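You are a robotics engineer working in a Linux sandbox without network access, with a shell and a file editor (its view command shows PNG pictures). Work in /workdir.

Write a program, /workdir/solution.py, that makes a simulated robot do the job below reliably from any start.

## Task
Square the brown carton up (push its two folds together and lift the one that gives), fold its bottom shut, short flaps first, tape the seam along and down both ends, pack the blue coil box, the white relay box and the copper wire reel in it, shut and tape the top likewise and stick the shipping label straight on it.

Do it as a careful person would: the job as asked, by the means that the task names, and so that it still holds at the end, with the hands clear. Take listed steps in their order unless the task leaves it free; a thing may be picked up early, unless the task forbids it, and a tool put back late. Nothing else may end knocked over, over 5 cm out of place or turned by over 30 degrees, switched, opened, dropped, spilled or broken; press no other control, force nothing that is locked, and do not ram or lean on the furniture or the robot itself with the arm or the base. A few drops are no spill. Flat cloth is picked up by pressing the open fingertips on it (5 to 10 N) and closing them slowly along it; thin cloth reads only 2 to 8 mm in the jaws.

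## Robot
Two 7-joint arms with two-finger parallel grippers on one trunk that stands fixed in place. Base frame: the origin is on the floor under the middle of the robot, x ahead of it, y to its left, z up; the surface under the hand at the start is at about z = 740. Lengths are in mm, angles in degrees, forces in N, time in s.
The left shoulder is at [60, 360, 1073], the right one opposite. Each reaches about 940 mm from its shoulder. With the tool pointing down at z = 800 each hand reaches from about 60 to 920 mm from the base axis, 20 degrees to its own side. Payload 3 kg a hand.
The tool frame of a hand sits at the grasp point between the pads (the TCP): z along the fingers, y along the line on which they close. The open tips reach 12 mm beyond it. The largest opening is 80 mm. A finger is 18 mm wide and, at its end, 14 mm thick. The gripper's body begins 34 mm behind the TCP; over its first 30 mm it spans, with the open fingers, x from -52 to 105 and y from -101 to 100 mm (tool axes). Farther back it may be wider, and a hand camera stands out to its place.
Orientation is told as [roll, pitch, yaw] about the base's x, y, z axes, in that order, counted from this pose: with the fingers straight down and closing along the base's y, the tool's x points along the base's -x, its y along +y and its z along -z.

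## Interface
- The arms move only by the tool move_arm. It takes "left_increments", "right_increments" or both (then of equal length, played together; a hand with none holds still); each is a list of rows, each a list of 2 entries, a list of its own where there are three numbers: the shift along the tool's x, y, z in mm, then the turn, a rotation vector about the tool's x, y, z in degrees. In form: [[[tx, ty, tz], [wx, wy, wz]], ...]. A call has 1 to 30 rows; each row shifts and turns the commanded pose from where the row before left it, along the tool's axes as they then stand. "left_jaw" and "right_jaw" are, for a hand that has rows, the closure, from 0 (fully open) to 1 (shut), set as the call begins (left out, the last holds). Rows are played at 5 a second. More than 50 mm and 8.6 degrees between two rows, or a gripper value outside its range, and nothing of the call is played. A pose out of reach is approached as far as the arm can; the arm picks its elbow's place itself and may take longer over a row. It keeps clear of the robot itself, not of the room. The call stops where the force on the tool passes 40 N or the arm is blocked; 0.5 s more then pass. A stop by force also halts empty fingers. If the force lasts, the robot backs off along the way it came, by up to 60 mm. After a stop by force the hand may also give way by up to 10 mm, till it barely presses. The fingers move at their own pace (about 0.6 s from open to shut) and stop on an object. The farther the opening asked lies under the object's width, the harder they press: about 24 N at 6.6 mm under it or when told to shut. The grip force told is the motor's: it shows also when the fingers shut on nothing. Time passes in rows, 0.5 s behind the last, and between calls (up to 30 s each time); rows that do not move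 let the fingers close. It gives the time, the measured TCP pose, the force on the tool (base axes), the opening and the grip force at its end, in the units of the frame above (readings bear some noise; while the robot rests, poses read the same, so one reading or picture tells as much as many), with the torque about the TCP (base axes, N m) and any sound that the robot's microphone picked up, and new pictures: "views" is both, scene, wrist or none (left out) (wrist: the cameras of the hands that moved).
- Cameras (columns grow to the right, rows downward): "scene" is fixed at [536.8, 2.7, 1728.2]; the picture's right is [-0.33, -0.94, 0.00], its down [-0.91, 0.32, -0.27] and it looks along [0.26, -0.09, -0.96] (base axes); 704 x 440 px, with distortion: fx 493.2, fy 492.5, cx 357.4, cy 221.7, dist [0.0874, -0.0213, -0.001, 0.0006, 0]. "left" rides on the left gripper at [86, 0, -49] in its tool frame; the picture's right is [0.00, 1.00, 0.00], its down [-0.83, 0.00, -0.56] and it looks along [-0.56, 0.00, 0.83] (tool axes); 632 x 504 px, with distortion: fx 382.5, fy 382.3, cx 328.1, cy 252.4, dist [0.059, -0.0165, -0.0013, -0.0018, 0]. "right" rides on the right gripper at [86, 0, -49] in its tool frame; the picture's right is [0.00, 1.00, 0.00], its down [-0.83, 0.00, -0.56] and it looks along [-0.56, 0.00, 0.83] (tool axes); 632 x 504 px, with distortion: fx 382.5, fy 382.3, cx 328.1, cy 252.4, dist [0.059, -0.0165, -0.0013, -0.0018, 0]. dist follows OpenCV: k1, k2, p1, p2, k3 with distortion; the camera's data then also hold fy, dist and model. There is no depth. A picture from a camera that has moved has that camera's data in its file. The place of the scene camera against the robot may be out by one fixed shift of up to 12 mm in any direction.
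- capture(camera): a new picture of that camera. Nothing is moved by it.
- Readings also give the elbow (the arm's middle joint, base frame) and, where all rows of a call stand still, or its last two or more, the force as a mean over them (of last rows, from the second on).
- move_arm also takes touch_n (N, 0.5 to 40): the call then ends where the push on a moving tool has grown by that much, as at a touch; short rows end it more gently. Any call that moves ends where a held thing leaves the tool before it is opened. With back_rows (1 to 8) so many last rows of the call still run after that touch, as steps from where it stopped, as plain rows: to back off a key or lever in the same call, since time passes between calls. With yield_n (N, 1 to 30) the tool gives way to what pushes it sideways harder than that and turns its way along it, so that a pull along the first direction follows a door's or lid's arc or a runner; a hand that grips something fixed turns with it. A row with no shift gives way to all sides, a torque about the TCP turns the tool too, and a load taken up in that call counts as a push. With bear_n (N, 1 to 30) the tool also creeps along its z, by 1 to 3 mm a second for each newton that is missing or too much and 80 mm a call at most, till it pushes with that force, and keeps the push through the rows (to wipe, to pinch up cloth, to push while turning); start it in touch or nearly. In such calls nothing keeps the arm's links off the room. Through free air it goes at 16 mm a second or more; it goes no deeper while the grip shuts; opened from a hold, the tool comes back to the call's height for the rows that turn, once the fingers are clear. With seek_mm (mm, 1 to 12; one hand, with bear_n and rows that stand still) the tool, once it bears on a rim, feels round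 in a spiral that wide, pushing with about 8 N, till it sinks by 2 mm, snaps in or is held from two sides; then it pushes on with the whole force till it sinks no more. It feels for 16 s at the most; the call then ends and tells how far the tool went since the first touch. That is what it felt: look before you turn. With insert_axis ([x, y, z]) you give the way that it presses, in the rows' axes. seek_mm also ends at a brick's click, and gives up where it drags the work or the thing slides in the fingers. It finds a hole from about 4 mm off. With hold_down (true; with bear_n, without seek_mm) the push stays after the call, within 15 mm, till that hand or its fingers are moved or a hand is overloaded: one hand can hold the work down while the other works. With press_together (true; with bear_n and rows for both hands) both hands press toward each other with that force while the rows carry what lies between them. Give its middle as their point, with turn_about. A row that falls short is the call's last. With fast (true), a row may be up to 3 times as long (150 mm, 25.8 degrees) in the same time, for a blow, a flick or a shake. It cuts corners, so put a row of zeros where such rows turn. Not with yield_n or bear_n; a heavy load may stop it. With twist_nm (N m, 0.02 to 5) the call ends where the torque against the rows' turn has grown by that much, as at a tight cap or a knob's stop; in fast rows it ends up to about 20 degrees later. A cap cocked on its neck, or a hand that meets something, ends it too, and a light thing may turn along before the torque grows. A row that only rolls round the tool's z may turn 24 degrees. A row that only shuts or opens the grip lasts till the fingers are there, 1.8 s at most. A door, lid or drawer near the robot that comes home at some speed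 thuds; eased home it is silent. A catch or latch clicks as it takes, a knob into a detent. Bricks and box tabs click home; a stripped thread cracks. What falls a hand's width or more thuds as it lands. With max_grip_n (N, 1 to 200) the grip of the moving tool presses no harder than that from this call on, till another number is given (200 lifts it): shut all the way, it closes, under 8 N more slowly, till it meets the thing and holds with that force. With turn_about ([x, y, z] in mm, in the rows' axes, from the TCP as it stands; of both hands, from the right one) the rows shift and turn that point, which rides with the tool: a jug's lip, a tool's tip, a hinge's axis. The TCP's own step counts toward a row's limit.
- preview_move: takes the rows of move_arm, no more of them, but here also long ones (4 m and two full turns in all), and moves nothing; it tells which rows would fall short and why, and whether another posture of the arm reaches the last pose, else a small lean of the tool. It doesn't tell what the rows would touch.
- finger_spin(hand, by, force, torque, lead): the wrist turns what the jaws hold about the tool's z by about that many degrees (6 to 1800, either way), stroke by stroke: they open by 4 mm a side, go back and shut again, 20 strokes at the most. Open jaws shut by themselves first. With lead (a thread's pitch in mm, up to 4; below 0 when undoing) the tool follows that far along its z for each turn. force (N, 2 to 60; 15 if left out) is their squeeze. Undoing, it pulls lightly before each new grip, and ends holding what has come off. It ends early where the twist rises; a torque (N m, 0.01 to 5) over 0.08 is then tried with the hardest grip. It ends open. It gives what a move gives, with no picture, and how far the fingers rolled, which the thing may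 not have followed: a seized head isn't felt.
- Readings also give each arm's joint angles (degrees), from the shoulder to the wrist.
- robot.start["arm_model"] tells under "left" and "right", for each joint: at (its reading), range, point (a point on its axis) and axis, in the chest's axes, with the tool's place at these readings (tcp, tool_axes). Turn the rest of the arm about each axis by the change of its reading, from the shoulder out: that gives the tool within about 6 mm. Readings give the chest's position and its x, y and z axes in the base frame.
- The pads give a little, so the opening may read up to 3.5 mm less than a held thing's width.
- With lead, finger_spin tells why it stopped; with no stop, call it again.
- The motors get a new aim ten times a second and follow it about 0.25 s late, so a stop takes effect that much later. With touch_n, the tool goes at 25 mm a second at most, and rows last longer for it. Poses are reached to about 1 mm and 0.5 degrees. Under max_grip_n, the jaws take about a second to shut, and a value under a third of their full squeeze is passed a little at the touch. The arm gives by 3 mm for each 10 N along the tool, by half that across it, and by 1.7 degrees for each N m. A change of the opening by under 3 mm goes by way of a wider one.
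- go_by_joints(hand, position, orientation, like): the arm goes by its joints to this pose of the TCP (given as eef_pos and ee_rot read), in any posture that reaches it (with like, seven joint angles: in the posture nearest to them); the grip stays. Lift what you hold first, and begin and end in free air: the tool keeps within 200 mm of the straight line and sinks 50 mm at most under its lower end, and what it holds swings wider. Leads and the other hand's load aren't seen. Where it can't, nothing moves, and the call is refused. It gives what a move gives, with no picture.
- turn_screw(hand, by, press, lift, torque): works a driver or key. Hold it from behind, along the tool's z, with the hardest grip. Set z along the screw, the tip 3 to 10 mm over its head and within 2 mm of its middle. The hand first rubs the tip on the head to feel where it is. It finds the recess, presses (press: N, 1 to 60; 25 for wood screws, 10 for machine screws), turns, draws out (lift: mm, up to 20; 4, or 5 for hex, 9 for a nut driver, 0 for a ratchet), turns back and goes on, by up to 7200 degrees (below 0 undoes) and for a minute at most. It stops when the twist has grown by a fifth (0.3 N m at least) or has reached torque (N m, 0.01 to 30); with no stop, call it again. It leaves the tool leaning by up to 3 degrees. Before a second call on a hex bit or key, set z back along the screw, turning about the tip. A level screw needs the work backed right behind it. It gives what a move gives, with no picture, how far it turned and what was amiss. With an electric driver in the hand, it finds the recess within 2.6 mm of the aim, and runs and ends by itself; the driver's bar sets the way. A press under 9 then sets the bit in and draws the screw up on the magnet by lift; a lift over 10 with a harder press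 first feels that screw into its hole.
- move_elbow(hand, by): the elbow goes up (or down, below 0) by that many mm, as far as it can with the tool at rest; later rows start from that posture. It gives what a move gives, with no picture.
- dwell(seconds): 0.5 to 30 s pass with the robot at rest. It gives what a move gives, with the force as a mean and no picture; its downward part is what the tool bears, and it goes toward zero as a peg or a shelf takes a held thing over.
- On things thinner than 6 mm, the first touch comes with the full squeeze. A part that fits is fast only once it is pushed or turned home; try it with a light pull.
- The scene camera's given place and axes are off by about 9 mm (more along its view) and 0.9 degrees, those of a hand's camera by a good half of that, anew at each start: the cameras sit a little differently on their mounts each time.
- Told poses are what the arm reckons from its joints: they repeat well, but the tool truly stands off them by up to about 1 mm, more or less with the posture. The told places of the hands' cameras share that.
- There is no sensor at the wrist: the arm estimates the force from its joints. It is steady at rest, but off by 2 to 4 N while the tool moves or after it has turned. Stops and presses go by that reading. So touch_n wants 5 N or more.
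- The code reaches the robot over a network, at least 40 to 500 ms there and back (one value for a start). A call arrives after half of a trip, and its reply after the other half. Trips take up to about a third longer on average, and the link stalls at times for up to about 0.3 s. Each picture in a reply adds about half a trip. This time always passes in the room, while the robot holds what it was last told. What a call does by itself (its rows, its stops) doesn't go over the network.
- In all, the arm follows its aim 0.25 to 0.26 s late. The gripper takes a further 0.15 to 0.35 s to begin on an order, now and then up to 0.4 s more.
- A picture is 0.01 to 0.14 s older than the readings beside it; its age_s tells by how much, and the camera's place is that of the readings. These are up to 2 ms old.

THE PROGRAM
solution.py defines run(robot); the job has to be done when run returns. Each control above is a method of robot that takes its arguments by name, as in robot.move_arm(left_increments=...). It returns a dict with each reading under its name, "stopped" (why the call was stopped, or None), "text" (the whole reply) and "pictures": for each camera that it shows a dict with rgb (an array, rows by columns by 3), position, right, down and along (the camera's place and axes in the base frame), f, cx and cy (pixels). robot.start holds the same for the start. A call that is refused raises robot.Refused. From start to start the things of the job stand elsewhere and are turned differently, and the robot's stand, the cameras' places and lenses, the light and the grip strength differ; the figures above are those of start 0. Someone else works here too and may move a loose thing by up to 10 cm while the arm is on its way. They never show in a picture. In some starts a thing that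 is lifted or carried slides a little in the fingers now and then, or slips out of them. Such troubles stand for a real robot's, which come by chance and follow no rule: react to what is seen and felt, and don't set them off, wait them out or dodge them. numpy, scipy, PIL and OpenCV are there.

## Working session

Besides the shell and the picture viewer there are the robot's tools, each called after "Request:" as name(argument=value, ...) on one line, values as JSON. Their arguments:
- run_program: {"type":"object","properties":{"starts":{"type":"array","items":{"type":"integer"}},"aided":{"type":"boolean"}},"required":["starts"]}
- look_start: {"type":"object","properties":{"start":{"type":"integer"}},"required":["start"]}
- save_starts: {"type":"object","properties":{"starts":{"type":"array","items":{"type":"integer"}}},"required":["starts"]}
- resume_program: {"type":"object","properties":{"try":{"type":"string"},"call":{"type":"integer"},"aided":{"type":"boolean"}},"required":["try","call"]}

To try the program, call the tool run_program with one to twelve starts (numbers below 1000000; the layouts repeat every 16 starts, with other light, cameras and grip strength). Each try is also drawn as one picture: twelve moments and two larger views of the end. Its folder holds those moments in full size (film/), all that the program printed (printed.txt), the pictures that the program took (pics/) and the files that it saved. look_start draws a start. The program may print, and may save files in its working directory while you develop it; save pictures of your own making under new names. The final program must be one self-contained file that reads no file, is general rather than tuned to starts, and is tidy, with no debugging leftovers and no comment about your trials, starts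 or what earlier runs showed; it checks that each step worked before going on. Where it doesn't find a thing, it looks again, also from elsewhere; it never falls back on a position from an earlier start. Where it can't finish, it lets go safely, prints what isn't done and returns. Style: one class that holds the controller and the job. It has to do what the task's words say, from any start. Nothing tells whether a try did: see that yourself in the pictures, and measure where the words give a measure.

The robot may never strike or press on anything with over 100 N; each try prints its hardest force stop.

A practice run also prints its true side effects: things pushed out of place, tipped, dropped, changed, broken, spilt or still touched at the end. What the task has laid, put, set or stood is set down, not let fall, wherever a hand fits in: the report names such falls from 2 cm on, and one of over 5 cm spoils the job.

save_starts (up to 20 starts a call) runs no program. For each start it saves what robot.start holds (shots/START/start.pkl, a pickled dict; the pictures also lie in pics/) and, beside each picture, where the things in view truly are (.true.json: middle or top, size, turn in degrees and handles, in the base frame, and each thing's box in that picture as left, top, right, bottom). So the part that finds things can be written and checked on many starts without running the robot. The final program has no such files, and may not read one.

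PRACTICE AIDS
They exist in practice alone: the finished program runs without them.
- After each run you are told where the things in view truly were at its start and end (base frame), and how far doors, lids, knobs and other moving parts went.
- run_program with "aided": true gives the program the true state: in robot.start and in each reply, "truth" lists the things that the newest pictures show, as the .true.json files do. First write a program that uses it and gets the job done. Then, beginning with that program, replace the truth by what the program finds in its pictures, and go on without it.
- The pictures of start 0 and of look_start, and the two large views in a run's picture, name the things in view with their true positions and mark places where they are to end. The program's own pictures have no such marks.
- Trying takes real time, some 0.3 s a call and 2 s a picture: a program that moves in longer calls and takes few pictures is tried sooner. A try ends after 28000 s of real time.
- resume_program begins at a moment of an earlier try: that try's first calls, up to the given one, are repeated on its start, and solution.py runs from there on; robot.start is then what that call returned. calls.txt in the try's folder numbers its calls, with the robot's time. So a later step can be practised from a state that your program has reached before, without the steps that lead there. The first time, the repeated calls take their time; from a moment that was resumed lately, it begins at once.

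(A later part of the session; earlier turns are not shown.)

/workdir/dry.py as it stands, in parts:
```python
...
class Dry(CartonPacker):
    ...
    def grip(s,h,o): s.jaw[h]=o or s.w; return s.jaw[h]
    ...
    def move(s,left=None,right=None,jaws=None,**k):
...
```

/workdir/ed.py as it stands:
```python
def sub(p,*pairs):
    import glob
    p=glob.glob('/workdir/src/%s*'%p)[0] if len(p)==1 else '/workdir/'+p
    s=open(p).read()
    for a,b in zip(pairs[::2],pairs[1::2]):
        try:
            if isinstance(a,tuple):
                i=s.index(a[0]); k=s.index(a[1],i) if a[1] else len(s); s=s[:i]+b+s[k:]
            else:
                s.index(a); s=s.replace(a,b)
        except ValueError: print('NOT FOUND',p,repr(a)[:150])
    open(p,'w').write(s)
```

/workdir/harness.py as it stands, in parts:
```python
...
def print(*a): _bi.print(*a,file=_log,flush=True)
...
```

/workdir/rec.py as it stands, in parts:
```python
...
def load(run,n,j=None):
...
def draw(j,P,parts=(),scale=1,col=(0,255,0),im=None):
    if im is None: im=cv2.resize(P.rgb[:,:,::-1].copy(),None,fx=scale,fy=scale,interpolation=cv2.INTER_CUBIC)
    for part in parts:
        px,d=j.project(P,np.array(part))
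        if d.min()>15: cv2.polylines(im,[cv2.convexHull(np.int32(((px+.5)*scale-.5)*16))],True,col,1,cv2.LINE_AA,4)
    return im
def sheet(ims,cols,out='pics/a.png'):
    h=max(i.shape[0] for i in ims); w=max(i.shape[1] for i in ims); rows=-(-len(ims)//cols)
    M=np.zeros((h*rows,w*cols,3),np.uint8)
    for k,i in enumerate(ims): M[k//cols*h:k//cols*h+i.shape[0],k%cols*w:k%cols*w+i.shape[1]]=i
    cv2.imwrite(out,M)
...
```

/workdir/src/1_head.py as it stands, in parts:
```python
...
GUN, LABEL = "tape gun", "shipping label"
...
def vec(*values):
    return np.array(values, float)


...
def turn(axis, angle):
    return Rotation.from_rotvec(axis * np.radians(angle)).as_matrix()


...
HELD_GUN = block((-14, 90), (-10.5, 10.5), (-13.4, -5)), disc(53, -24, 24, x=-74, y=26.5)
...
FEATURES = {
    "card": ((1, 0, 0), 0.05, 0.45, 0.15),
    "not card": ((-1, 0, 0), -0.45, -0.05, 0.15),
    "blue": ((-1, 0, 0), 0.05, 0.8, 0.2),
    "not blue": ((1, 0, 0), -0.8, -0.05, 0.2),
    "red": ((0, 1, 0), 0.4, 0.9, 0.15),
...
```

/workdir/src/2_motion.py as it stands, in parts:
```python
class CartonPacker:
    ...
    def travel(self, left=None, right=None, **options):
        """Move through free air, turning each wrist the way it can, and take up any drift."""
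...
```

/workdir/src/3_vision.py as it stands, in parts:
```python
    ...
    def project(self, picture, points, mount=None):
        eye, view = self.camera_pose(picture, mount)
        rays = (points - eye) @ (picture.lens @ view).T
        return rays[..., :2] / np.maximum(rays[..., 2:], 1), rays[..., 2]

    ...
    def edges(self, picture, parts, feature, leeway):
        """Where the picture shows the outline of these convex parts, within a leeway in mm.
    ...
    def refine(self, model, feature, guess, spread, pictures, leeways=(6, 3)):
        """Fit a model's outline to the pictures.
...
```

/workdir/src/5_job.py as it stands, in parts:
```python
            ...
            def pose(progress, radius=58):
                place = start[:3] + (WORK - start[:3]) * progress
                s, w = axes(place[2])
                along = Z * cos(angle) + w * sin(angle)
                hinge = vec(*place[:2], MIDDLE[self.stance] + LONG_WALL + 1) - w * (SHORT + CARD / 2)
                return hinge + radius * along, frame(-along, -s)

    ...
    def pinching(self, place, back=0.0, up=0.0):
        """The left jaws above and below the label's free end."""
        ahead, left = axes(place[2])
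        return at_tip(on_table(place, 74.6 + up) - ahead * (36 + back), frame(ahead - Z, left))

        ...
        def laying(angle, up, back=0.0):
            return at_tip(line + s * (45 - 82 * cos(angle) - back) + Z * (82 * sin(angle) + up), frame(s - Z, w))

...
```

```bash
cd /workdir && sed -n '/^== 10/,/isn.t seen/p' runs/080_start50/log.txt | grep -v "None err\|find" | cut -c1-170;  sed -n '/^== 10/,$p' runs/080_start45/log.txt | cut -c1-150 | grep -v "carton upright"
```

```text
== 10 stick the label on call 248 t 698.1 cpu 46
249 700.2 stick_label>labelled>view_carton l[ 607   82 1101] e1.0 F[1 2 2] w39.5 r[ 607 -321 1101] e0.5 F[0 2 3] w59.9  PIC
      carton upright srl [ 681 -126  -31   93   81   83   85   85] sc0.91 sh0.94 err [1.7 1.3 0.5 0.4] btf=90 ftf=90 ltf=90 lw=87 rbf=89 rtf=90
      !search 0.39 [ 620.8 -185.9  -50.6]
      !fit [ 612.7 -192.9  -52.3] 0.04
      carton upright srl [ 681 -126  -31   93   81   83   85   85] sc0.91 sh0.94 err [1.7 1.3 0.5 0.4] btf=90 ftf=90 ltf=90 lw=87 rbf=89 rtf=90
250 703.4 stick_label>take_label l[754  52 969] e1.5 F[0 0 2] w39.5  PIC
      spot shipping label 0 left [848.6  32.7 -11.4] sc0.89 sh0.93 err [-0.4  0.7 -0.4] 
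251 707.5 stick_label>take_label l[760  51 823] e1.2 F[2 2 2] w43.5  
252 709.1 stick_label>take_label l[805  43 823] e1.4 F[0 3 2] w43.5  
253 711.1 stick_label>take_label>grip l[808  42 838] e15.1 F[ 1  4 11] w0.4   STOP stopped in row 4 (left hand): the force on the tool passed its limit at 40 N (the readi
FAILED stick the label on stopped in row 4 (left hand): the force on the tool passed its limit at 40 N (the readings are from after the stop); the commanded pose is now t
257 713.9 let_go>grip l[808  42 836] e1.7 F[0 3 3] w40.3  
258 715.8 let_go>rise l[810  42 999] e2.0 F[3 5 2] w40.3  
259 716.6 let_go>rise r[ 608 -321 1120] e1.2 F[1 2 1] w59.9  
261 720.0 stick_label>labelled>view_carton l[ 607   80 1101] e1.3 F[2 2 4] w40.3 r[ 607 -321 1100] e0.9 F[1 2 2] w59.9  PIC
      carton upright srl [ 680 -126  -31   93   80   83   85   86] sc0.87 sh0.90 err [1.4 1.3 0.5 0.3] btf=90 ftf=90 ltf=90 lw=87 rbf=89 rtf=90
      !search 0.50 [ 620.3 -185.8  -50.7]
      !fit [ 614.  -186.5  -53.2] 0.03
      carton upright srl [ 680 -126  -31   93   80   83   85   86] sc0.87 sh0.89 err [1.5 1.3 0.5 0.3] btf=90 ftf=90 ltf=90 lw=87 rbf=89 rtf=90
262 723.5 stick_label>take_label l[754  51 970] e1.3 F[1 1 1] w40.3  PIC
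263 725.0 stick_label>take_label>look_again>rise l[754  51 999] e1.2 F[ 0 -1  1] w40.3  
      spot shipping label 0 left [569.2 270.3  90. ] sc0.68 sh0.49 err [ -0.8 103.3  -3. ] 
      spot shipping label 0 left [569.2 270.3  90. ] sc0.68 sh0.49 err [ 208.2 -228.7  -20. ] 
FAILED stick the label on the shipping label isn't seen
== 10 stick the label on call 290 t 845.5 cpu 54
291 847.6 stick_label>labelled>view_carton l[ 607   81 1101] e0.6 F[0 5 0] w40.1 r[ 607 -321 1101] e0.5 F[ 1 -1  0] w60.0  PIC
      !search 0.33 [741.4 -73.6 -12.1]
      !fit [744.1 -61.6 -10.5] 0.04
292 851.8 stick_label>take_label l[687  70 970] e1.0 F[4 2 0] w40.1  PIC
      spot shipping label 0 left [777.2  99.9  18.1] sc0.85 sh0.93 err [-0.8 -0.1  0.1] 
293 855.9 stick_label>take_label l[692  72 823] e1.0 F[1 7 2] w44.1  
294 857.5 stick_label>take_label l[736  85 823] e1.5 F[-1  6  0] w44.1  
295 859.4 stick_label>take_label>grip l[736  85 830] e7.3 F[-3  6 10] w4.4  
296 862.8 stick_label>take_label l[736  86 954] e0.8 F[ 0  5 -1] w0.4  PIC
      !inhand shipping label [ 1.1 -4.4 48.8] 
297 865.8 stick_label l[692 -95 928] e1.4 F[-1  7  3] w0.4  
298 868.7 stick_label l[666 -79 868] e2.6 F[1 4 4] w0.4  PIC
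      !inhand shipping label [ 1.7 23.5 39. ] 
299 872.5 stick_label r[ 769 -143  879] e1.2 F[ 3 -2 -3] w15.9  
300 875.3 stick_label r[ 726 -116  860] e5.1 F[ 2 -2  5] w15.6  
301 877.1 stick_label l[665 -78 874] e2.0 F[2 5 1] w14.4  
302 879.4 stick_label l[631 -57 874] e2.0 F[1 6 3] w14.4  
303 881.0 stick_label l[683  63 957] e1.5 F[0 7 2] w14.4  
304 883.3 stick_label r[ 701 -100  860] e5.2 F[ 1 -2  5] w16.4  
305 885.7 stick_label r[680 -87 860] e5.1 F[ 1 -3  4] w16.1  
306 888.0 stick_label r[659 -74 860] e5.0 F[ 1 -3  9] w16.1  
307 889.4 stick_label r[658 -74 968] e2.0 F[ 4 -1 -4] w15.9  
308 891.4 stick_label>labelled>view_carton l[ 660   69 1000] e115.3 F[0 6 0] w14.4 LIM6=-32 r[ 638 -173 1022] e170.5 F[ 3 -2 -2] w15.9  PIC
FAILED stick the label on left hand out of reach, approached as far as the arm can
312 894.1 let_go>rise l[ 659   70 1008] e11.9 F[2 8 1] w14.4 LIM6=-32  
Taking the left hand away: left hand out of reach, approached as far as the arm can
313 895.0 let_go>rise r[ 638 -173 1042] e0.7 F[ 4 -1 -2] w15.9  
315 903.1 stick_label>labelled>view_carton l[ 607   82 1102] e1.4 F[0 6 0] w14.4 r[ 607 -321 1101] e0.3 F[ 1 -1 -2] w15.9  PIC
317 907.4 stick_label>labelled>view_carton l[ 607   81 1101] e0.3 F[ 0  6 -1] w14.4 r[ 607 -321 1101] e0.4 F[ 0 -2 -2] w15.9  PIC
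      !search 0.96 [701.7 -97.3 -31.9]
      !fit [700.5 -98.2 -31.3] 0.85
== -1 take the hands away call 317 t 907.4 cpu 56
318 911.9 park l[ 371  540 1030] e1.4 F[ 2  2 -2] w14.4 r[ 370 -540 1031] e1.1 F[ 0 -1  2] w15.9  PIC
The job is done.
```

```bash
cd /workdir && for r in runs/080_* runs/066_* runs/060_*; do grep -h -B3 "take_label>grip" $r/log.txt | grep "spot\|>grip" | sed 's/.*take_label>grip//;s/.*left//;s/STOP.*/STOP/' | tr '\n' ' ' | cut -c1-130 | sed "s/^/${r#runs/}/"; done; ./py rec.py 080_start49 2 1 118:right; cp pics/a.png pics/b.png;  ./py rec.py 080_start50 2 1 250:left 255:left 254:scene; ./py - <<'E'
import cv2
a=cv2.imread('/workdir/pics/a.png'); b=cv2.imread('/workdir/pics/b.png'); a[504:504+504,704:704+632]=b[:504,:632]; cv2.imwrite('/workdir/pics/a.png',a)
E
```

```text
080_start41 [864.9 140.1 -23.9] sc0.89 sh0.93 err [ 0.9 -1.9  0.1]   l[826 157 836] e12.7 F[ 2  4 13] w1.3   
080_start42 [870.4 104.8  14.6] sc0.88 sh0.93 err [ 1.4  0.8 -0.4]   l[831  95 836] e13.7 F[-3 -4 12] w0.3   
080_start45 [777.2  99.9  18.1] sc0.85 sh0.93 err [-0.8 -0.1  0.1]   l[736  85 830] e7.3 F[-3  6 10] w4.4   
080_start46 [886.2 102.8  -9.2] sc0.89 sh0.93 err [ 0.2 -0.2 -0.2]   l[844 110 837] e13.6 F[-2  2 12] w0.2   
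080_start47 [827.6  73.2  31.7] sc0.89 sh0.93 err [ 0.6  1.2 -0.3]   l[791  50 832] e8.9 F[-3  7  4] w2.8   
080_start50 [848.6  32.7 -11.4] sc0.89 sh0.93 err [-0.4  0.7 -0.4]   hand): the force on the tool passed its limit at 40 N (the readings are 
080_start52 [844.4  35.3  -0.2] sc0.88 sh0.93 err [ 1.4  0.3 -0.2]   l[804  35 834] e11.3 F[8 0 7] w1.3   
080_start54 [778.8  10.   -1.7] sc0.86 sh0.93 err [-0.2  1.   0.3]   l[736  10 835] e11.7 F[-2  4  8] w1.2   
080_start55 [843.3 134.9   0.1] sc0.90 sh0.93 err [ 0.3 -0.1  0.1]   l[803 135 836] e13.4 F[ 3  3 13] w0.3   
080_start56 [843.6 145.9   6.7] sc0.88 sh0.93 err [-1.4 -0.1 -0.3]   l[802 141 837] e13.5 F[-4  4 15] w0.7   
066_start21'] [853.7  13.1 -10.8] sc0.86 sh0.93 err [-0.3 -1.9  0.2]   l[813  21 834] e10.4 F[ 3 -2 12] w1.6   
066_start27'] [851.3 178.1  -2.3] sc0.85 sh0.93 err [-0.7  0.1 -0.3]   l[810 180 837] e13.5 F[ 6 -3 12] w0.4   
066_start34'] [849.7  32.  -11.5] sc0.87 sh0.93 err [ 0.7 -0.  -0.5]   l[809  40 835] e12.0 F[ 2  3 11] w1.7   
066_start35'] [842.   84.7   0.2] sc0.84 sh0.92 err [-1.  -0.3  0.2]   l[800  83 837] e13.8 F[-3  5 15] w0.6   
066_start38'] [777.7   9.1  -1.7] sc0.83 sh0.93 err [-1.3  0.1  0.3]   l[737  10 837] e13.8 F[ 3  4 15] w0.8   
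066_start40'] [844.4 147.3   6.5] sc0.86 sh0.73 err [-0.6  1.3 -0.5]   l[803 140 834] e11.6 F[-5 -2 14] w1.4   
060_start19'] [843.3  84.2  -0. ] sc0.85 sh0.93 err [ 0.3 -0.8 -0. ]   l[804  83 836] e13.5 F[-8  0 15] w0.4   
060_start20'] [841.9  34.6   0. ] sc0.85 sh0.93 err [-1.1 -0.4  0. ]   l[796  32 833] e10.1 F[-13   1   8] w2.9   
060_start22'] [778.    8.3  -1.6] sc0.85 sh0.93 err [-1.  -0.7  0.4]   l[735  10 832] e8.5 F[-6 -3 11] w3.6   
060_start25'] [863.6 143.9 -23.7] sc0.87 sh0.93 err [-0.4  1.9  0.3]   l[826 159 836] e12.9 F[-2 -6 19] w0.9   
060_start26'] [869.7 104.6  14.7] sc0.87 sh0.93 err [ 0.7  0.6 -0.3]   l[828  92 835] e11.4 F[-5  2 10] w2.2   
060_start29'] [778.1  99.7  18.3] sc0.85 sh0.93 err [ 0.1 -0.3  0.3]   l[738  85 833] e10.2 F[-10  -2   0] w2.7   
060_start44'] [892.  112.4 -14.7] sc0.88 sh0.93 err [-1.   0.4  0.3]   l[850 124 833] e9.4 F[ 4  5 11] w3.1   
060_start48'] [842.7 184.1   0. ] sc0.86 sh0.93 err [-0.3 -0.9  0. ]   l[802 183 836] e13.0 F[-2  2 13] w0.5   
060_start53'] [852.9  14.3 -10.7] sc0.87 sh0.93 err [-1.1 -0.7  0.3]   l[811  21 835] e11.7 F[-8 10 13] w2.2   
```

View /workdir/pics/a.png

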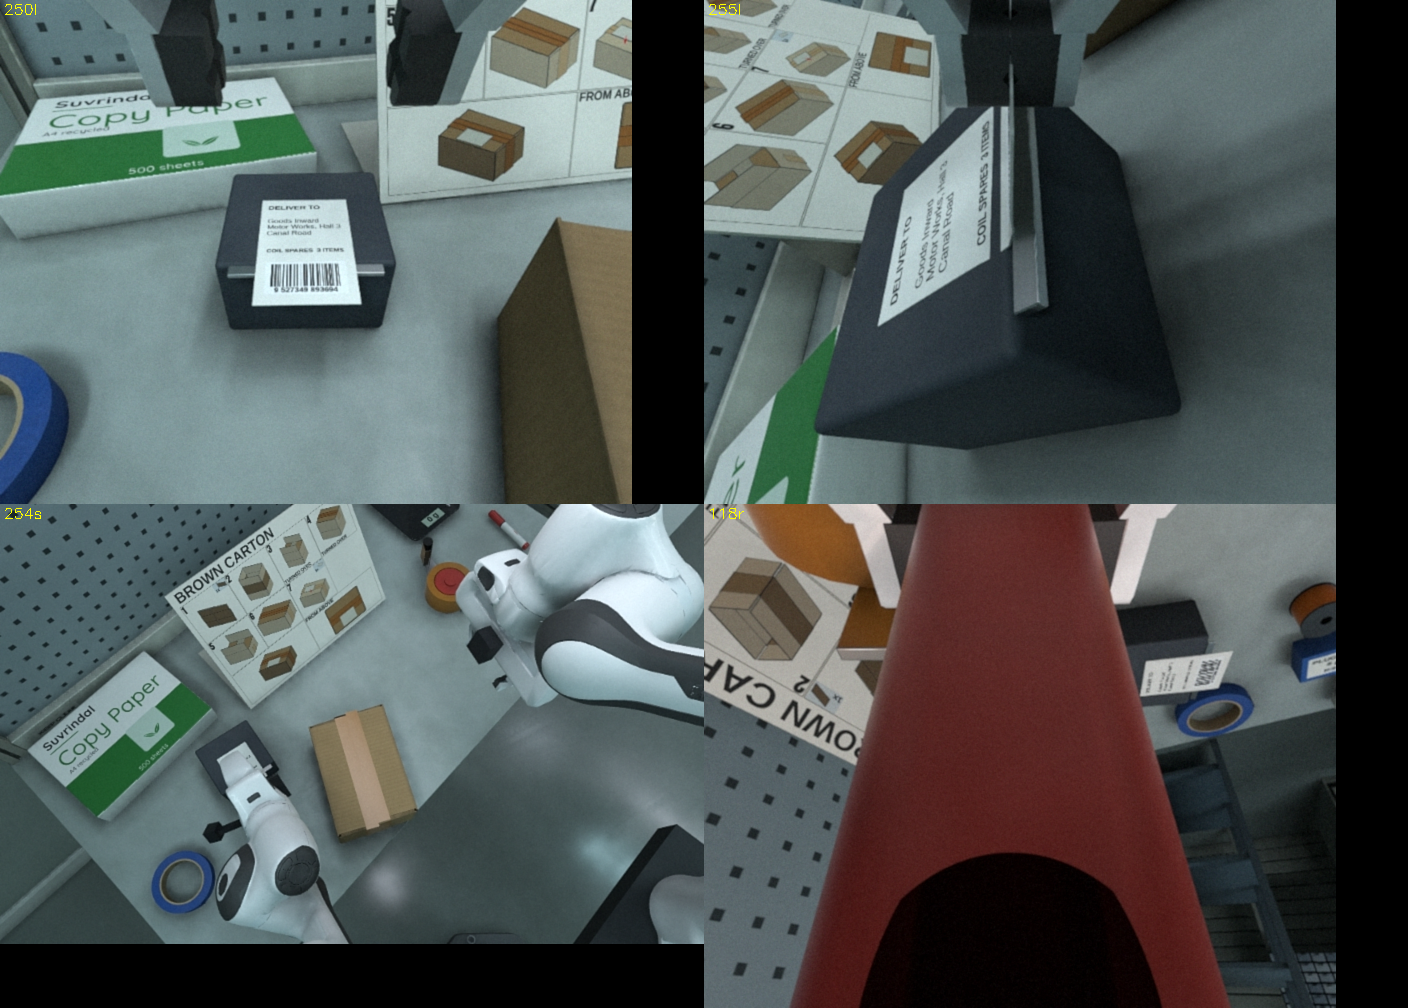

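```bash
cd /workdir && cat > /tmp/g3.py <<'E'
from rec import *
import re
from multiprocessing import Pool
def one(a):
    run,n,tr=a; j=load(run,n); position,rotation=j.pose('right'); o=[]
    def model(state):
        spin = turn(Y, state[3]) @ turn(Z, state[4])
        return [position + (part @ spin.T + state[:3]) @ rotation.T for part in HELD_GUN]
    for F in (FEATURES['card'],((1,0,0),.3,.8,.15),((1,0,0),.45,.9,.15),((1,0,0),0.05,1.0,.25)):
        FEATURES['x']=F
        fits=[j.refine(model,'x',vec(al,0,0,3,0),vec(10,1,10,6,3),[j.pictures['right']],(9,5,2)) for al in (0,-9,-18)]
        x,sh,_=max(fits,key=lambda f:f[1]-abs(f[0][0])/100); o.append((sh,x[0]-tr[0],x[2]-tr[1],x[3]-tr[2]))
    return run,n,tr,np.array(o)
L=[]
for f in sorted(glob.glob('runs/0[68][06]_*/log.txt')):
    s=open(f).read()
    for m in re.finditer(r'(\d+) +[\d.]+ seal>take_gun r.*PIC *\n +!inhand tape gun \[(.*?)\] \[(.*?)\]',s):
        c,h=[np.array(m[k].split(),float) for k in (2,3)]
        L.append((f.split('/')[1],int(m[1]),vec(h[0]-57,(c[2]*h[0]-h[2]*c[0])/(h[0]-c[0]),np.degrees((c[2]-h[2])/(h[0]-c[0])))))
R=Pool(4).map(one,L); np.set_printoptions(precision=2)
good=[r for r in R if abs(r[2]).max()<7]; A=np.array([r[3] for r in good]); print(len(R),len(good))
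for k in range(4): print('share min/5%/med',np.percentile(A[:,k,0],[0,5,20,50]),'err mean',A[:,k,1:].mean(0),'max',abs(A[:,k,1:]).max(0))
for r in R:
    if abs(r[2]).max()>=7 or r[3][1:,0].min()<.55: print(r[0],r[1],r[2],*r[3].round(1))
E
./py /tmp/g3.py
```

```text
67 65
share min/5%/med [0.22 0.32 0.75 0.88] err mean [-2.67  0.11  0.16] max [23.56  2.63  2.27]
share min/5%/med [0.   0.19 0.72 0.8 ] err mean [-3.15  1.11  0.68] max [21.17  3.09  3.06]
share min/5%/med [0.   0.   0.48 0.66] err mean [-2.86  1.14  1.07] max [15.16  6.01  9.32]
share min/5%/med [0.19 0.23 0.71 0.82] err mean [-3.37  0.19  0.05] max [22.47  1.59  0.97]
060_start24 253 [-120.8    -6.3   -13.47] [  0.  120.8   6.3  16.5] [  0.  120.8   6.3  16.5] [  0.  120.8   6.3  16.5] [  0.  120.8   6.3  16.5]
060_start25 239 [2.6  1.52 0.31] [ 0.9  1.9 -0.9 -0.4] [ 0.7 -0.1 -0.5 -0.2] [ 0.5 -1.8  0.2  0.1] [ 0.8  1.8 -1.3 -0.7]
060_start48 234 [ 1.9   0.54 -0.06] [ 0.9  0.7 -0.4 -0.1] [ 0.8 -2.4  0.9  0.4] [ 0.4 -5.7  2.5  1.4] [ 0.8  0.5 -0.7 -0.5]
066_start27 217 [ 0.6  -0.83 -0.43] [ 0.8 -0.6 -1.2  0.2] [ 0.7 -3.3 -0.1  0.8] [ 0.4 -2.7 -0.6  0.4] [ 0.7 -1.2 -1.1  0.2]
066_start40 114 [ 0.4  -1.26  0.73] [ 0.9  1.1 -0.6 -0.3] [ 0.5 -2.9  1.1  0.6] [ 0.5 -2.5  0.5  0.1] [ 0.9  0.4 -0.7 -0.5]
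080_start41 85 [-0.2  -0.87  0.73] [ 0.9 -1.3  0.   0.1] [ 0.8 -2.8  0.4  0.1] [ 0.5 -1.7 -0.2 -0.5] [ 0.8 -1.4 -0.2 -0.2]
080_start41 212 [ 0.3   0.26 -0.24] [ 0.9 -0.2  0.3  0.2] [ 0.8 -3.2  1.6  0.9] [ 0.5 -2.3  0.6  0.1] [ 0.9 -0.5  0.2  0. ]
080_start45 258 [2.3  0.96 0.06] [ 0.5 -1.7  1.6  1. ] [ 0.6 -1.8  1.8  0.6] [ 0.6 -2.   1.4  0.2] [ 0.5 -1.9  1.6  0.7]
080_start49 118 [ 2.5  -1.84  0.06] [  0.3 -20.1   0.6   0.5] [ 0.  -2.5  1.8  2.9] [ 0.  -2.5  1.8  2.9] [  0.2 -22.5   1.1   0.8]
080_start49 144 [ 0.3   0.14 -0.06] [  0.3 -17.9   0.7   0.3] [  0.3 -17.8   2.1   1. ] [ 0.  -0.3 -0.1  3.1] [  0.3 -18.3   1.1   0.5]
080_start49 170 [ 0.9   1.04 -0.06] [  0.3 -18.9   0.7   0.4] [  0.3 -18.8   1.6   0.9] [  0.1 -15.2   6.    9.3] [  0.3 -18.9   0.6   0.3]
080_start49 199 [-3.6  -0.3  -0.43] [  0.3 -14.5   0.3   0.4] [  0.3 -14.    1.4   0.9] [0.  3.6 0.3 3.4] [  0.3 -14.4   0.4   0.4]
080_start52 229 [-5.2   0.69 19.01] [  0.    5.2  -0.7 -16. ] [  0.    5.2  -0.7 -16. ] [  0.    5.2  -0.7 -16. ] [  0.    5.2  -0.7 -16. ]
080_start52 257 [2.5  1.77 0.74] [ 0.9  0.4 -0.8 -0.1] [ 0.8 -2.2  0.3  0.5] [ 0.5 -8.9  0.9  6.3] [ 0.8 -0.2 -0.9 -0.2]
080_start60 105 [ 0.5  -0.36 -0.06] [  0.3 -18.6   0.3   0.4] [ 0.  -0.5  0.4  3.1] [ 0.  -0.5  0.4  3.1] [  0.2 -18.3   0.7   0.6]
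080_start60 131 [ 0.1  -0.14  0.06] [  0.3 -18.2   1.2   0.7] [ 0.8 -0.7  0.7  0.3] [ 0.  -0.1  0.1  2.9] [  0.3 -17.7   1.3   0.7]
080_start60 284 [3.5  1.93 0.12] [  0.2 -23.6   2.6   2.3] [  0.2 -20.7   2.9   2.1] [ 0.  -3.5 -1.9  2.9] [  0.2 -20.3   1.    1. ]
080_start60 312 [3.8  0.85 0.43] [  0.3 -21.9   1.2   0.6] [  0.2 -21.2   2.7   1.4] [ 0.  -3.8 -0.9  2.6] [  0.2 -21.8   1.    0.4]
080_start60 340 [2.5  1.19 0.18] [  0.3 -20.4   1.1   0.7] [ 0.7 -1.8  0.9  0.5] [ 0.  -2.5 -1.2  2.8] [  0.2 -19.1   1.1   0.7]
080_start60 368 [2.7  1.43 0.99] [  0.3 -21.6   0.7  -0. ] [ 0.  -2.7 -1.4  2. ] [ 0.  -2.7 -1.4  2. ] [  0.2 -19.1   1.2   0.3]
```

```bash
cd /workdir && sed -n '26,45p;129,199p' src/3_vision.py; cat > /tmp/g4.py <<'E'
from rec import *
ims=[]
for run,n in (('080_start49',118),('080_start60',105),('080_start41',85)):
    j=load(run,n); P=j.pictures['right']; position,rotation=j.pose('right')
    parts=[position+(p@turn(Y,0).T)@rotation.T for p in HELD_GUN]
    im=draw(j,P,parts); im[P.seen==0]//=2; ims.append(im)
    print(j.edges(P,parts,'card',9) is None, [j.project(P,p)[1].min() for p in parts], j.mounts['right'])
sheet(ims,3)
E
./py /tmp/g4.py
```

```text
    def hide_robot(self, picture):
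        """Mark what the robot's own hands and arms cover as unseen."""
        ball = np.array([unit(vec(*v)) for v in product((-1, 0, 1), repeat=3) if any(v)])
        for hand in HANDS:
            position, rotation = self.pose(hand)
            parts = [position + part @ rotation.T for part in hand_parts(self.opening(hand))]
            if hand == picture.camera:
                parts = parts[:4]
            else:
                joints = [position - 120 * rotation[:, 2], position - 220 * rotation[:, 2],
                          vec(*self.readings[hand + "_elbow"])]
                parts += [np.vstack([a + radius * ball, b + radius * ball])
                          for a, b, radius in zip(joints, joints[1:], (60, 105))]
            for part in parts:
                pixels, depth = self.project(picture, part)
                if (depth > 15).sum() > 2:
                    hull = cv2.convexHull(np.int32(pixels[depth > 15]))
                    cv2.fillConvexPoly(picture.seen, hull, 0)
                    cv2.polylines(picture.seen, [hull], True, 0, 30 if hand == picture.camera else 10)

    def edges(self, picture, parts, feature, leeway):
        """Where the picture shows the outline of these convex parts, within a leeway in mm.

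        Returns the number of outline points in sight and, for those found, how they mix
        two of the parts' corners, their pixels and their normals.
        """
        corners = np.vstack(list(parts))
        pixels, depth = self.project(picture, corners)
        if depth.min() < 15:
            return 0, None
        outline, pairs, first = np.zeros_like(picture.seen), [], 0
        for part in parts:
            own = np.float32(pixels[first:first + len(part)])
            hull = cv2.convexHull(own, returnPoints=False)[:, 0]
            cv2.fillConvexPoly(outline, np.int32(own[hull] * 16), 1, shift=4)
            pairs += zip(hull + first, np.roll(hull, -1) + first)
            first += len(part)
        pairs = np.array(pairs)
        sides = pixels[pairs[:, 1]] - pixels[pairs[:, 0]]
        lengths = np.linalg.norm(sides, axis=1)
        counts = np.clip(lengths / 6 + 0.8, 0, 80).astype(int)
        if not counts.any():
            return 0, None
        share = np.concatenate([(np.arange(n) + 0.5) / n for n in counts if n])[:, None]
        pairs, along = np.repeat(pairs, counts, 0), np.repeat(sides / (lengths[:, None] + 1e-9), counts, 0)
        normals = along[:, ::-1] * (1, -1)
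        spots, depth = self.project(picture, corners[pairs[:, 0]] * (1 - share) + corners[pairs[:, 1]] * share)
        width = max(2.0, leeway * picture.lens[0, 0] / np.median(depth))
        offsets = np.arange(-int(width) - 3, int(width) + 3.1, 0.5)
        lines = np.float32(spots[:, None] + normals[:, None] * offsets[:, None])
        beyond = cv2.remap(outline, lines, None, cv2.INTER_NEAREST)[:, (offsets > 2) & (offsets < 6)]
        usable = cv2.remap(picture.seen, lines, None, cv2.INTER_NEAREST).all(axis=1) & ~beyond.any(axis=1)
        weights, low, high, least = FEATURES[feature]
        profile = sum(cv2.remap(picture.colours, np.float32(lines + k * along[:, None]), None,
                                cv2.INTER_LINEAR) for k in (-1.5, 0, 1.5)) @ vec(*weights) / 3
        profile = cv2.GaussianBlur(np.clip(profile, low, high), (7, 1), 1.5)
        fall, offsets = profile[:, :-6] - profile[:, 6:], offsets[3:-3]
        peak = (fall * np.exp(-0.5 * (offsets / width) ** 2))[:, 3:-3].argmax(axis=1) + 3
        window = peak[:, None] + np.arange(-3, 4)
        near = np.take_along_axis(fall, window, axis=1)
        found = usable & (near[:, 3] > least)
        near = np.maximum(near - near[:, 3:4] / 2, 0) + 1e-9
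        spots = spots + normals * ((near * offsets[window]).sum(axis=1) / near.sum(axis=1))[:, None]
        return usable.sum(), (pairs[found], share[found], spots[found], normals[found])

    def misfit(self, picture, parts, found, mount=None):
        """How many pixels the parts' outline lies off the edges found."""
        pairs, share, spots, normals = found
        corners = np.vstack(list(parts))
        points = corners[pairs[:, 0]] * (1 - share) + corners[pairs[:, 1]] * share
        return ((self.project(picture, points, mount)[0] - spots) * normals).sum(axis=1)

    def refine(self, model, feature, guess, spread, pictures, leeways=(6, 3)):
        """Fit a model's outline to the pictures.

        Returns its parameters, the share of its outline that fits, and the edges found.
        """
        state, share, finds = guess, 0.0, []
        for leeway in leeways:
            looks = [(picture, *self.edges(picture, model(state), feature, leeway)) for picture in pictures]
            finds = [(picture, found) for picture, _, found in looks if found and len(found[0])]
            if not finds:
                return guess, 0.0, []

            def residuals(state):
                parts = model(state)
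                return np.concatenate([self.misfit(picture, parts, found) for picture, found in finds])

            state = solve(residuals, state, guess, spread, 0.5 + leeway / 5)
            share = (abs(residuals(state)) < 2.5).sum() / (sum(count for _, count, _ in looks) + 5)
        return state, share, finds
False [np.float64(13.129423691091398), np.float64(67.57315219790476)] [-0.1  0.9 13.6  0.4 -0.2 -0.6]
False [np.float64(14.672850228406016), np.float64(68.65441275443808)] [ 1.8 -2.  12.   0.2 -0.  -0.1]
False [np.float64(23.292106570241085), np.float64(78.12483929366746)] [ 0.2 -3.   3.4  0.6  0.1 -0.4]
```

View /workdir/pics/a.png

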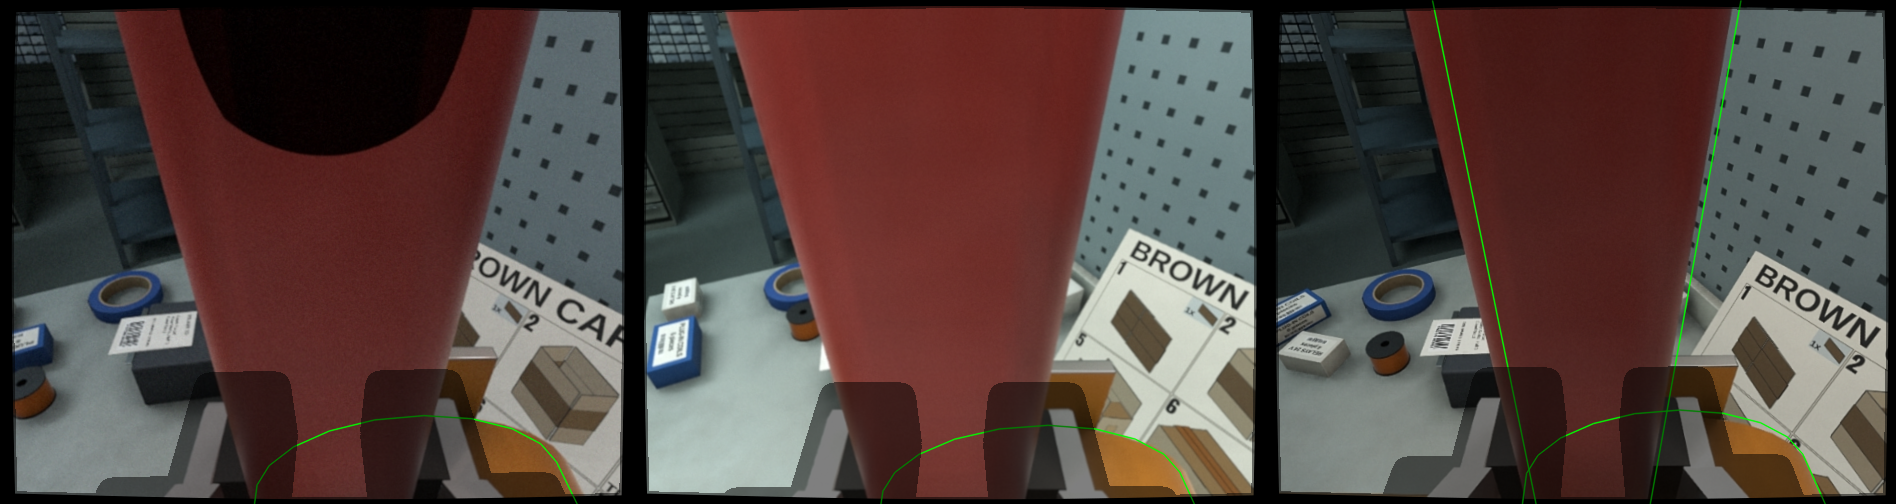

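```bash
cd /workdir && cat > /tmp/e.py <<'E'
from ed import sub
sub('3','''        if depth.min() < 15:
            return 0, None''','''        if depth.min() < 2:
            return 0, None''')
sub('5','''        self.grip("left", 0)
        self.held["left"] = SimpleNamespace(name=LABEL, width=0)
        self.move(left=self.pinching(place, 0, 130), step=10, views="both")''','''        self.grip("left", 14)
        self.move(left=self.pinching(place, 0, 11), step=6)
        self.held["left"] = SimpleNamespace(name=LABEL, width=0)
        self.grip("left", 0)
        self.move(left=self.pinching(place, 0, 130), step=10, views="both")''',
'''        self.travel(left=[laying(53, 50), laying(53, 8)], step=30)''','''        self.travel(left=[laying(53, 50), laying(53, 8)], step=30, jaws={"left": 0})''')
E
./py /tmp/e.py; sed -n 52,57p src/3_vision.py; sed -i 's/for F in (.*/for F in (FEATURES["card"],)*2:/; s/range(4): print/range(1): print/' /tmp/g3.py; ./py /tmp/g3.py; grep -h mounts runs/0[68][06]*/log.txt | sed 's/array//g;s/  */ /g' | cut -c1-150 | tail -12
```

```text
    def project(self, picture, points, mount=None):
        eye, view = self.camera_pose(picture, mount)
        rays = (points - eye) @ (picture.lens @ view).T
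        return rays[..., :2] / np.maximum(rays[..., 2:], 1), rays[..., 2]

    def sample(self, picture, points, blur=0.0):
67 65
share min/5%/med [0.54 0.76 0.82 0.88] err mean [ 0.45 -0.02  0.07] max [11.08  1.66  1.02]
060_start24 253 [-120.8    -6.3   -13.47] [  0.  120.8   6.3  16.5] [  0.  120.8   6.3  16.5]
080_start45 258 [2.3  0.96 0.06] [ 0.5 -1.7  1.6  1. ] [ 0.5 -1.7  1.6  1. ]
080_start52 229 [-5.2   0.69 19.01] [  0.    5.2  -0.7 -16. ] [  0.    5.2  -0.7 -16. ]
 mounts {'scene': ([ 0.9, -0.1, 22.9, 0.1, 0.3, -0.2]), 'left': ([ 2.7, -3.9, 7.4, 0.3, -0.5, -0.2]), 'right': ([ 0.2, -3. , 3.4, 0.6, 0.1, -0.4])}
 mounts {'scene': ([ 2.9, 0.2, 3. , 0.2, -0.4, 0.1]), 'left': ([ 2.5, -0.4, -1. , -0.1, 0.1, -0.2]), 'right': ([-3.1, 5.9, -3.2, 0.6, 0.1, -0.1])}
 mounts {'scene': ([ 3.6, 0.8, 8.4, 0.3, -0.3, 0.5]), 'left': ([-2.5, 0.3, 5.6, -0.2, -0.5, -0.2]), 'right': ([-1. , -6. , -9.8, -0.1, -0.3, 0. ])}
 mounts {'scene': ([ 2.2, -4.8, 13.8, -0.5, 0.4, -0.1]), 'left': ([ 1.4, -4.2, -11.6, 0.2, 0.1, 0.4]), 'right': ([ 5.2, -1.8, -7.1, 0.4, -0.2, -0.2])}
 mounts {'scene': ([ 5.9, 1.8, -11.7, 0.3, -0.4, 0.1]), 'left': ([-5. , 0.4, -3.3, 0.1, 0.5, 0.2]), 'right': ([-1.7, 1.2, 4.3, -0.2, 0.2, -0.2])}
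 mounts {'scene': ([-2.3, 5. , 12.4, 0.5, 0.9, 0.8]), 'left': ([ 1.7, 0.7, -2.2, 0.5, 0.1, 0.3]), 'right': ([-0.1, 0.9, 13.6, 0.4, -0.2, -0.6])}
 mounts {'scene': ([-1.5, -1.5, 12.4, -0.1, -0. , -0.5]), 'left': ([ 0.9, -2.2, 6.5, -0. , 0.1, -0.5]), 'right': ([ 2. , 0.4, 6.9, -0.5, 0.1, 0.4])}
 mounts {'scene': ([10.3, -1.3, 3.4, 0. , -0.6, -0.5]), 'left': ([-5.7, 3.3, -0.2, -0.4, 0. , -0.2]), 'right': ([-5.8, -1.6, 4.8, 0.5, 0.3, -0.1])}
 mounts {'scene': ([-2.4, -3.1, 2.6, 0.1, 0.3, -0.6]), 'left': ([-6.6, 2.1, 4.5, 0.4, 0.1, 0.3]), 'right': ([-1.5, -1.6, 2.6, 0. , 0.1, -0.2])}
 mounts {'scene': ([ -6.1, 2.6, -24.5, 0.1, 1.1, 0. ]), 'left': ([ 0.5, 4.7, 4.3, -0.2, -0.1, 0.5]), 'right': ([-5.9, -2. , -3.5, 0. , 0.1, -0.1])}
 mounts {'scene': ([-7.2, -0.9, -4.4, -0.1, 0.5, -0.3]), 'left': ([-2.7, -3.3, -1.6, -0.1, 0. , -0. ]), 'right': ([ 6.3, -5.1, 2.4, -0.2, -0.6, -0.3])
 mounts {'scene': ([1.6, 3.4, 5.2, 0.6, 0.1, 0.1]), 'left': ([-0. , -0.1, 0.7, -0.4, -0.2, -0. ]), 'right': ([ 1.8, -2. , 12. , 0.2, -0. , -0.1])}
```

```bash
cd /workdir && p(){ grep -B$3 -m${4:-1} "$2" runs/080_start$1/log.txt | grep -v "carton \(upright\|bottom\)" | cut -c1-140; echo; }; p 42 "isn't where" 12; p 47 "has moved" 5 2; p 49 "has moved" 4 2; p 56 "isn't seen" 28 1 | grep -v "find>park\|find [lr]"; grep -B3 "flaps aren't" runs/080_start45/log.txt | cut -c1-220
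```

```text
189 512.3 pack>park r[ 370 -540 1028] e1.6 F[-1 -1  3] w56.2  PIC
190 515.0 pack>pick l[742 198 871] e1.3 F[ 0 -1  1] w72.5  PIC
      spot copper wire reel 0 left [708.1 258.7   0. ] sc0.81 sh0.84 err [ 0.1 -0.3  0. ] 
191 516.3 pack>pick l[723 230 812] e1.5 F[ 1 -2  1] w72.5  PIC
      spot copper wire reel 0 left None err None [ 636.  300. -100.]
192 518.0 pack>pick>look_again>rise l[ 724  231 1000] e0.6 F[ 1 -2  1] w72.5  
193 521.2 pack>pick>look_again>find>park l[ 370  540 1030] e0.8 F[2 0 2] w72.5 r[ 370 -540 1029] e1.4 F[0 0 2] w56.2  PIC
      spot copper wire reel 0 scene [621.  309.1  -0. ] sc0.77 sh0.83 err [-1.   1.1 -0. ] 
FAILED pack the copper wire reel the copper wire reel isn't where it was

175 492.4 pack>park r[ 370 -541 1028] e2.6 F[ 0  1 -1] w56.1  PIC
176 496.4 pack>pick l[646 296 883] e3.0 F[ 3  0 -2] w73.6  PIC
      spot blue coil box 0 left [659.6 300.7  29.8] sc0.60 sh0.94 err [ 0.6  0.7 -0.2] 
177 497.9 pack>pick l[668 305 818] e0.9 F[ 3 -2  0] w73.6  PIC
      spot blue coil box 0 left [635.1 342.9  30.6] sc0.34 sh0.52 err [-12.9  -9.1   0.6] 
FAILED pack the blue coil box the blue coil box has moved
--
185 511.6 pack>park r[ 370 -540 1030] e0.5 F[1 0 2] w56.1  PIC
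186 515.5 pack>pick l[624 336 883] e0.7 F[ 3 -1 -2] w73.6  PIC
      spot blue coil box 0 left [648.  356.   30.6] sc0.62 sh0.93 err [ 1.   1.  -0.4] 
FAILED pack the blue coil box the blue coil box has moved

 26  95.7 make_room>arrange>shift>pick l[777  -4 891] e2.2 F[-7 -1  6] w72.2  PIC
      spot copper wire reel 0 left [810.5  -5.5   0. ] sc0.85 sh0.81 err [-0.5  0.5  0. ] 
 27  97.2 make_room>arrange>shift>pick l[797  -5 823] e2.1 F[-8 -1  6] w72.2  PIC
      spot copper wire reel 0 left [839.8  14.5  -0. ] sc0.92 sh0.90 err [-10.2  -6.5  -0. ] 
Trying to make room: the copper wire reel has moved
--
 29 100.2 let_go>rise r[ 370 -539 1050] e0.9 F[1 0 0] w80.0  
      site [ 678. -155.    8.] room 41 spare 29 table (array([ 548., -860.]), array([1020.,  448.])) clutter 7
 32 108.3 make_room>arrange>shift>pick l[756 -34 847] e0.8 F[-4 -1  5] w72.2  PIC
      spot copper wire reel 0 left [873.8  38.4  -0. ] sc0.83 sh0.91 err [-1.2 -0.6 -0. ] 
Trying to make room: the copper wire reel has moved

      spot blue coil box 0 right None err None [745. 296.  91.]
      spot blue coil box 0 left [756.4 287.6  77.6] sc0.35 sh0.49 err [ 11.4  -8.4 -13.4] 
      spot blue coil box 0 right None err None [745. 296.  91.]
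      spot blue coil box 0 scene None err None [745. 296.  91.]
      spot blue coil box 0 left None err None [745. 296.  91.]
      spot blue coil box 0 right None err None [745. 296.  91.]
      spot blue coil box 0 right None err None [745. 296.  91.]
      spot blue coil box 0 left [756.4 287.6  77.6] sc0.35 sh0.49 err [ 11.4  -8.4 -13.4] 
      spot blue coil box 0 right None err None [745. 296.  91.]
      spot blue coil box 1 scene None err None [745. 296.  91.]
      spot blue coil box 1 left None err None [745. 296.  91.]
      spot blue coil box 1 right None err None [745. 296.  91.]
      spot blue coil box 1 right None err None [745. 296.  91.]
      spot blue coil box 1 left None err None [745. 296.  91.]
      spot blue coil box 1 right None err None [745. 296.  91.]
      spot blue coil box 2 scene None err None [745. 296.  91.]
      spot blue coil box 2 left None err None [745. 296.  91.]
      spot blue coil box 2 right None err None [745. 296.  91.]
      spot blue coil box 2 right None err None [745. 296.  91.]
      spot blue coil box 2 left None err None [745. 296.  91.]
      spot blue coil box 2 right None err None [745. 296.  91.]
Trying to make room: the blue coil box isn't seen

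106 332.7 seal>shut l[608 -96 933] e10.8 F[ 6  1 20] w43.8  
107 335.6 seal>shut r[ 607 -321 1102] e0.4 F[0 1 2] w40.1  PIC
      carton bottom up sr [ 687 -131  -28   88   41   84   90  110] sc0.90 sh0.94 err [-0.1  1.1  0.5 -0. ] bbf=90 btf=1 fbf=90 ftf=1 lbf=90 ltf=0 lw=87 rbf=90
FAILED shut and tape the bottom the flaps aren't shut
```

```bash
cd /workdir && grep "blue coil box\|^Trying\|FAILED\|^==" runs/080_start56/log.txt | grep -v "None err" | cut -c1-120 | head -50; sed -n '/^ 2[2-6] /p' runs/080_start56/log.txt | cut -c1-120;  ./py rec.py 080_start56 2 1 24:left 26:scene 27:left 33:left
```

```text
== 0 find the things call 0 t 0.0 cpu 0
      spot blue coil box 0 scene [672.1 -20.8  74.6] sc0.76 sh0.83 err [-15.9  -6.8   0.6] 
== 1 make room call 4 t 24.3 cpu 22
      spot blue coil box 0 left [687.9 -13.4  74.5] sc0.75 sh0.94 err [-0.1  0.6  0.5] 
      spot blue coil box 0 left [688.1 -13.5  74.5] sc0.69 sh0.95 err [0.1 0.5 0.5] 
      spot blue coil box 0 left [756.4 287.6  77.6] sc0.35 sh0.49 err [ 11.4  -8.4 -13.4] 
      spot blue coil box 0 left [756.4 287.6  77.6] sc0.35 sh0.49 err [ 11.4  -8.4 -13.4] 
Trying to make room: the blue coil box isn't seen
== 2 square the carton up call 57 t 167.5 cpu 37
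== 3 stand it up call 88 t 248.9 cpu 40
== 4 shut and tape the bottom call 98 t 276.3 cpu 40
== 5 turn it over call 159 t 452.6 cpu 45
== 6 pack the blue coil box call 187 t 514.3 cpu 47
      spot blue coil box 0 left [741.7 295.9  89.9] sc0.53 sh0.43 err [-3.3 -0.1 -1.1] 
      spot blue coil box 0 left [756.4 287.4  77.6] sc0.35 sh0.49 err [ 11.4  -8.6 -13.4] 
      spot blue coil box 0 left [756.4 287.4  77.6] sc0.35 sh0.49 err [ 11.4  -8.6 -13.4] 
FAILED pack the blue coil box the blue coil box isn't seen
      spot blue coil box 0 left [740.  296.1 -86. ] sc0.51 sh0.51 err [-5.   0.1  3. ] 
      spot blue coil box 0 left [737.  297.9 -83.2] sc0.36 sh0.41 err [-8.   1.9  5.8] 
== 7 pack the white relay box call 235 t 649.0 cpu 56
== 8 pack the copper wire reel call 246 t 681.5 cpu 57
== 9 shut and tape the top call 257 t 712.3 cpu 59
== 10 stick the label on call 312 t 867.6 cpu 63
== -1 take the hands away call 332 t 918.9 cpu 65
 22  80.3 make_room>arrange>shift>set_down l[750 299 799] e24.8 F[1 0 0] w50.4   STOP stopped in row 3 (left hand): the 
 23  82.2 make_room>arrange>shift>set_down>grip l[750 299 799] e0.0 F[1 0 0] w74.5  
 24  83.5 make_room>arrange>shift>set_down l[750 300 914] e0.6 F[ 2 -1  0] w74.5  PIC
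 25  85.1 make_room>arrange>shift>look_again>rise l[ 750  300 1000] e1.3 F[ 3 -1 -1] w74.5  
 26  88.5 make_room>arrange>shift>look_again>find>park l[ 370  540 1029] e0.8 F[ 1 -2 -1] w74.5 r[ 370 -541 1031] e1.4 F
```

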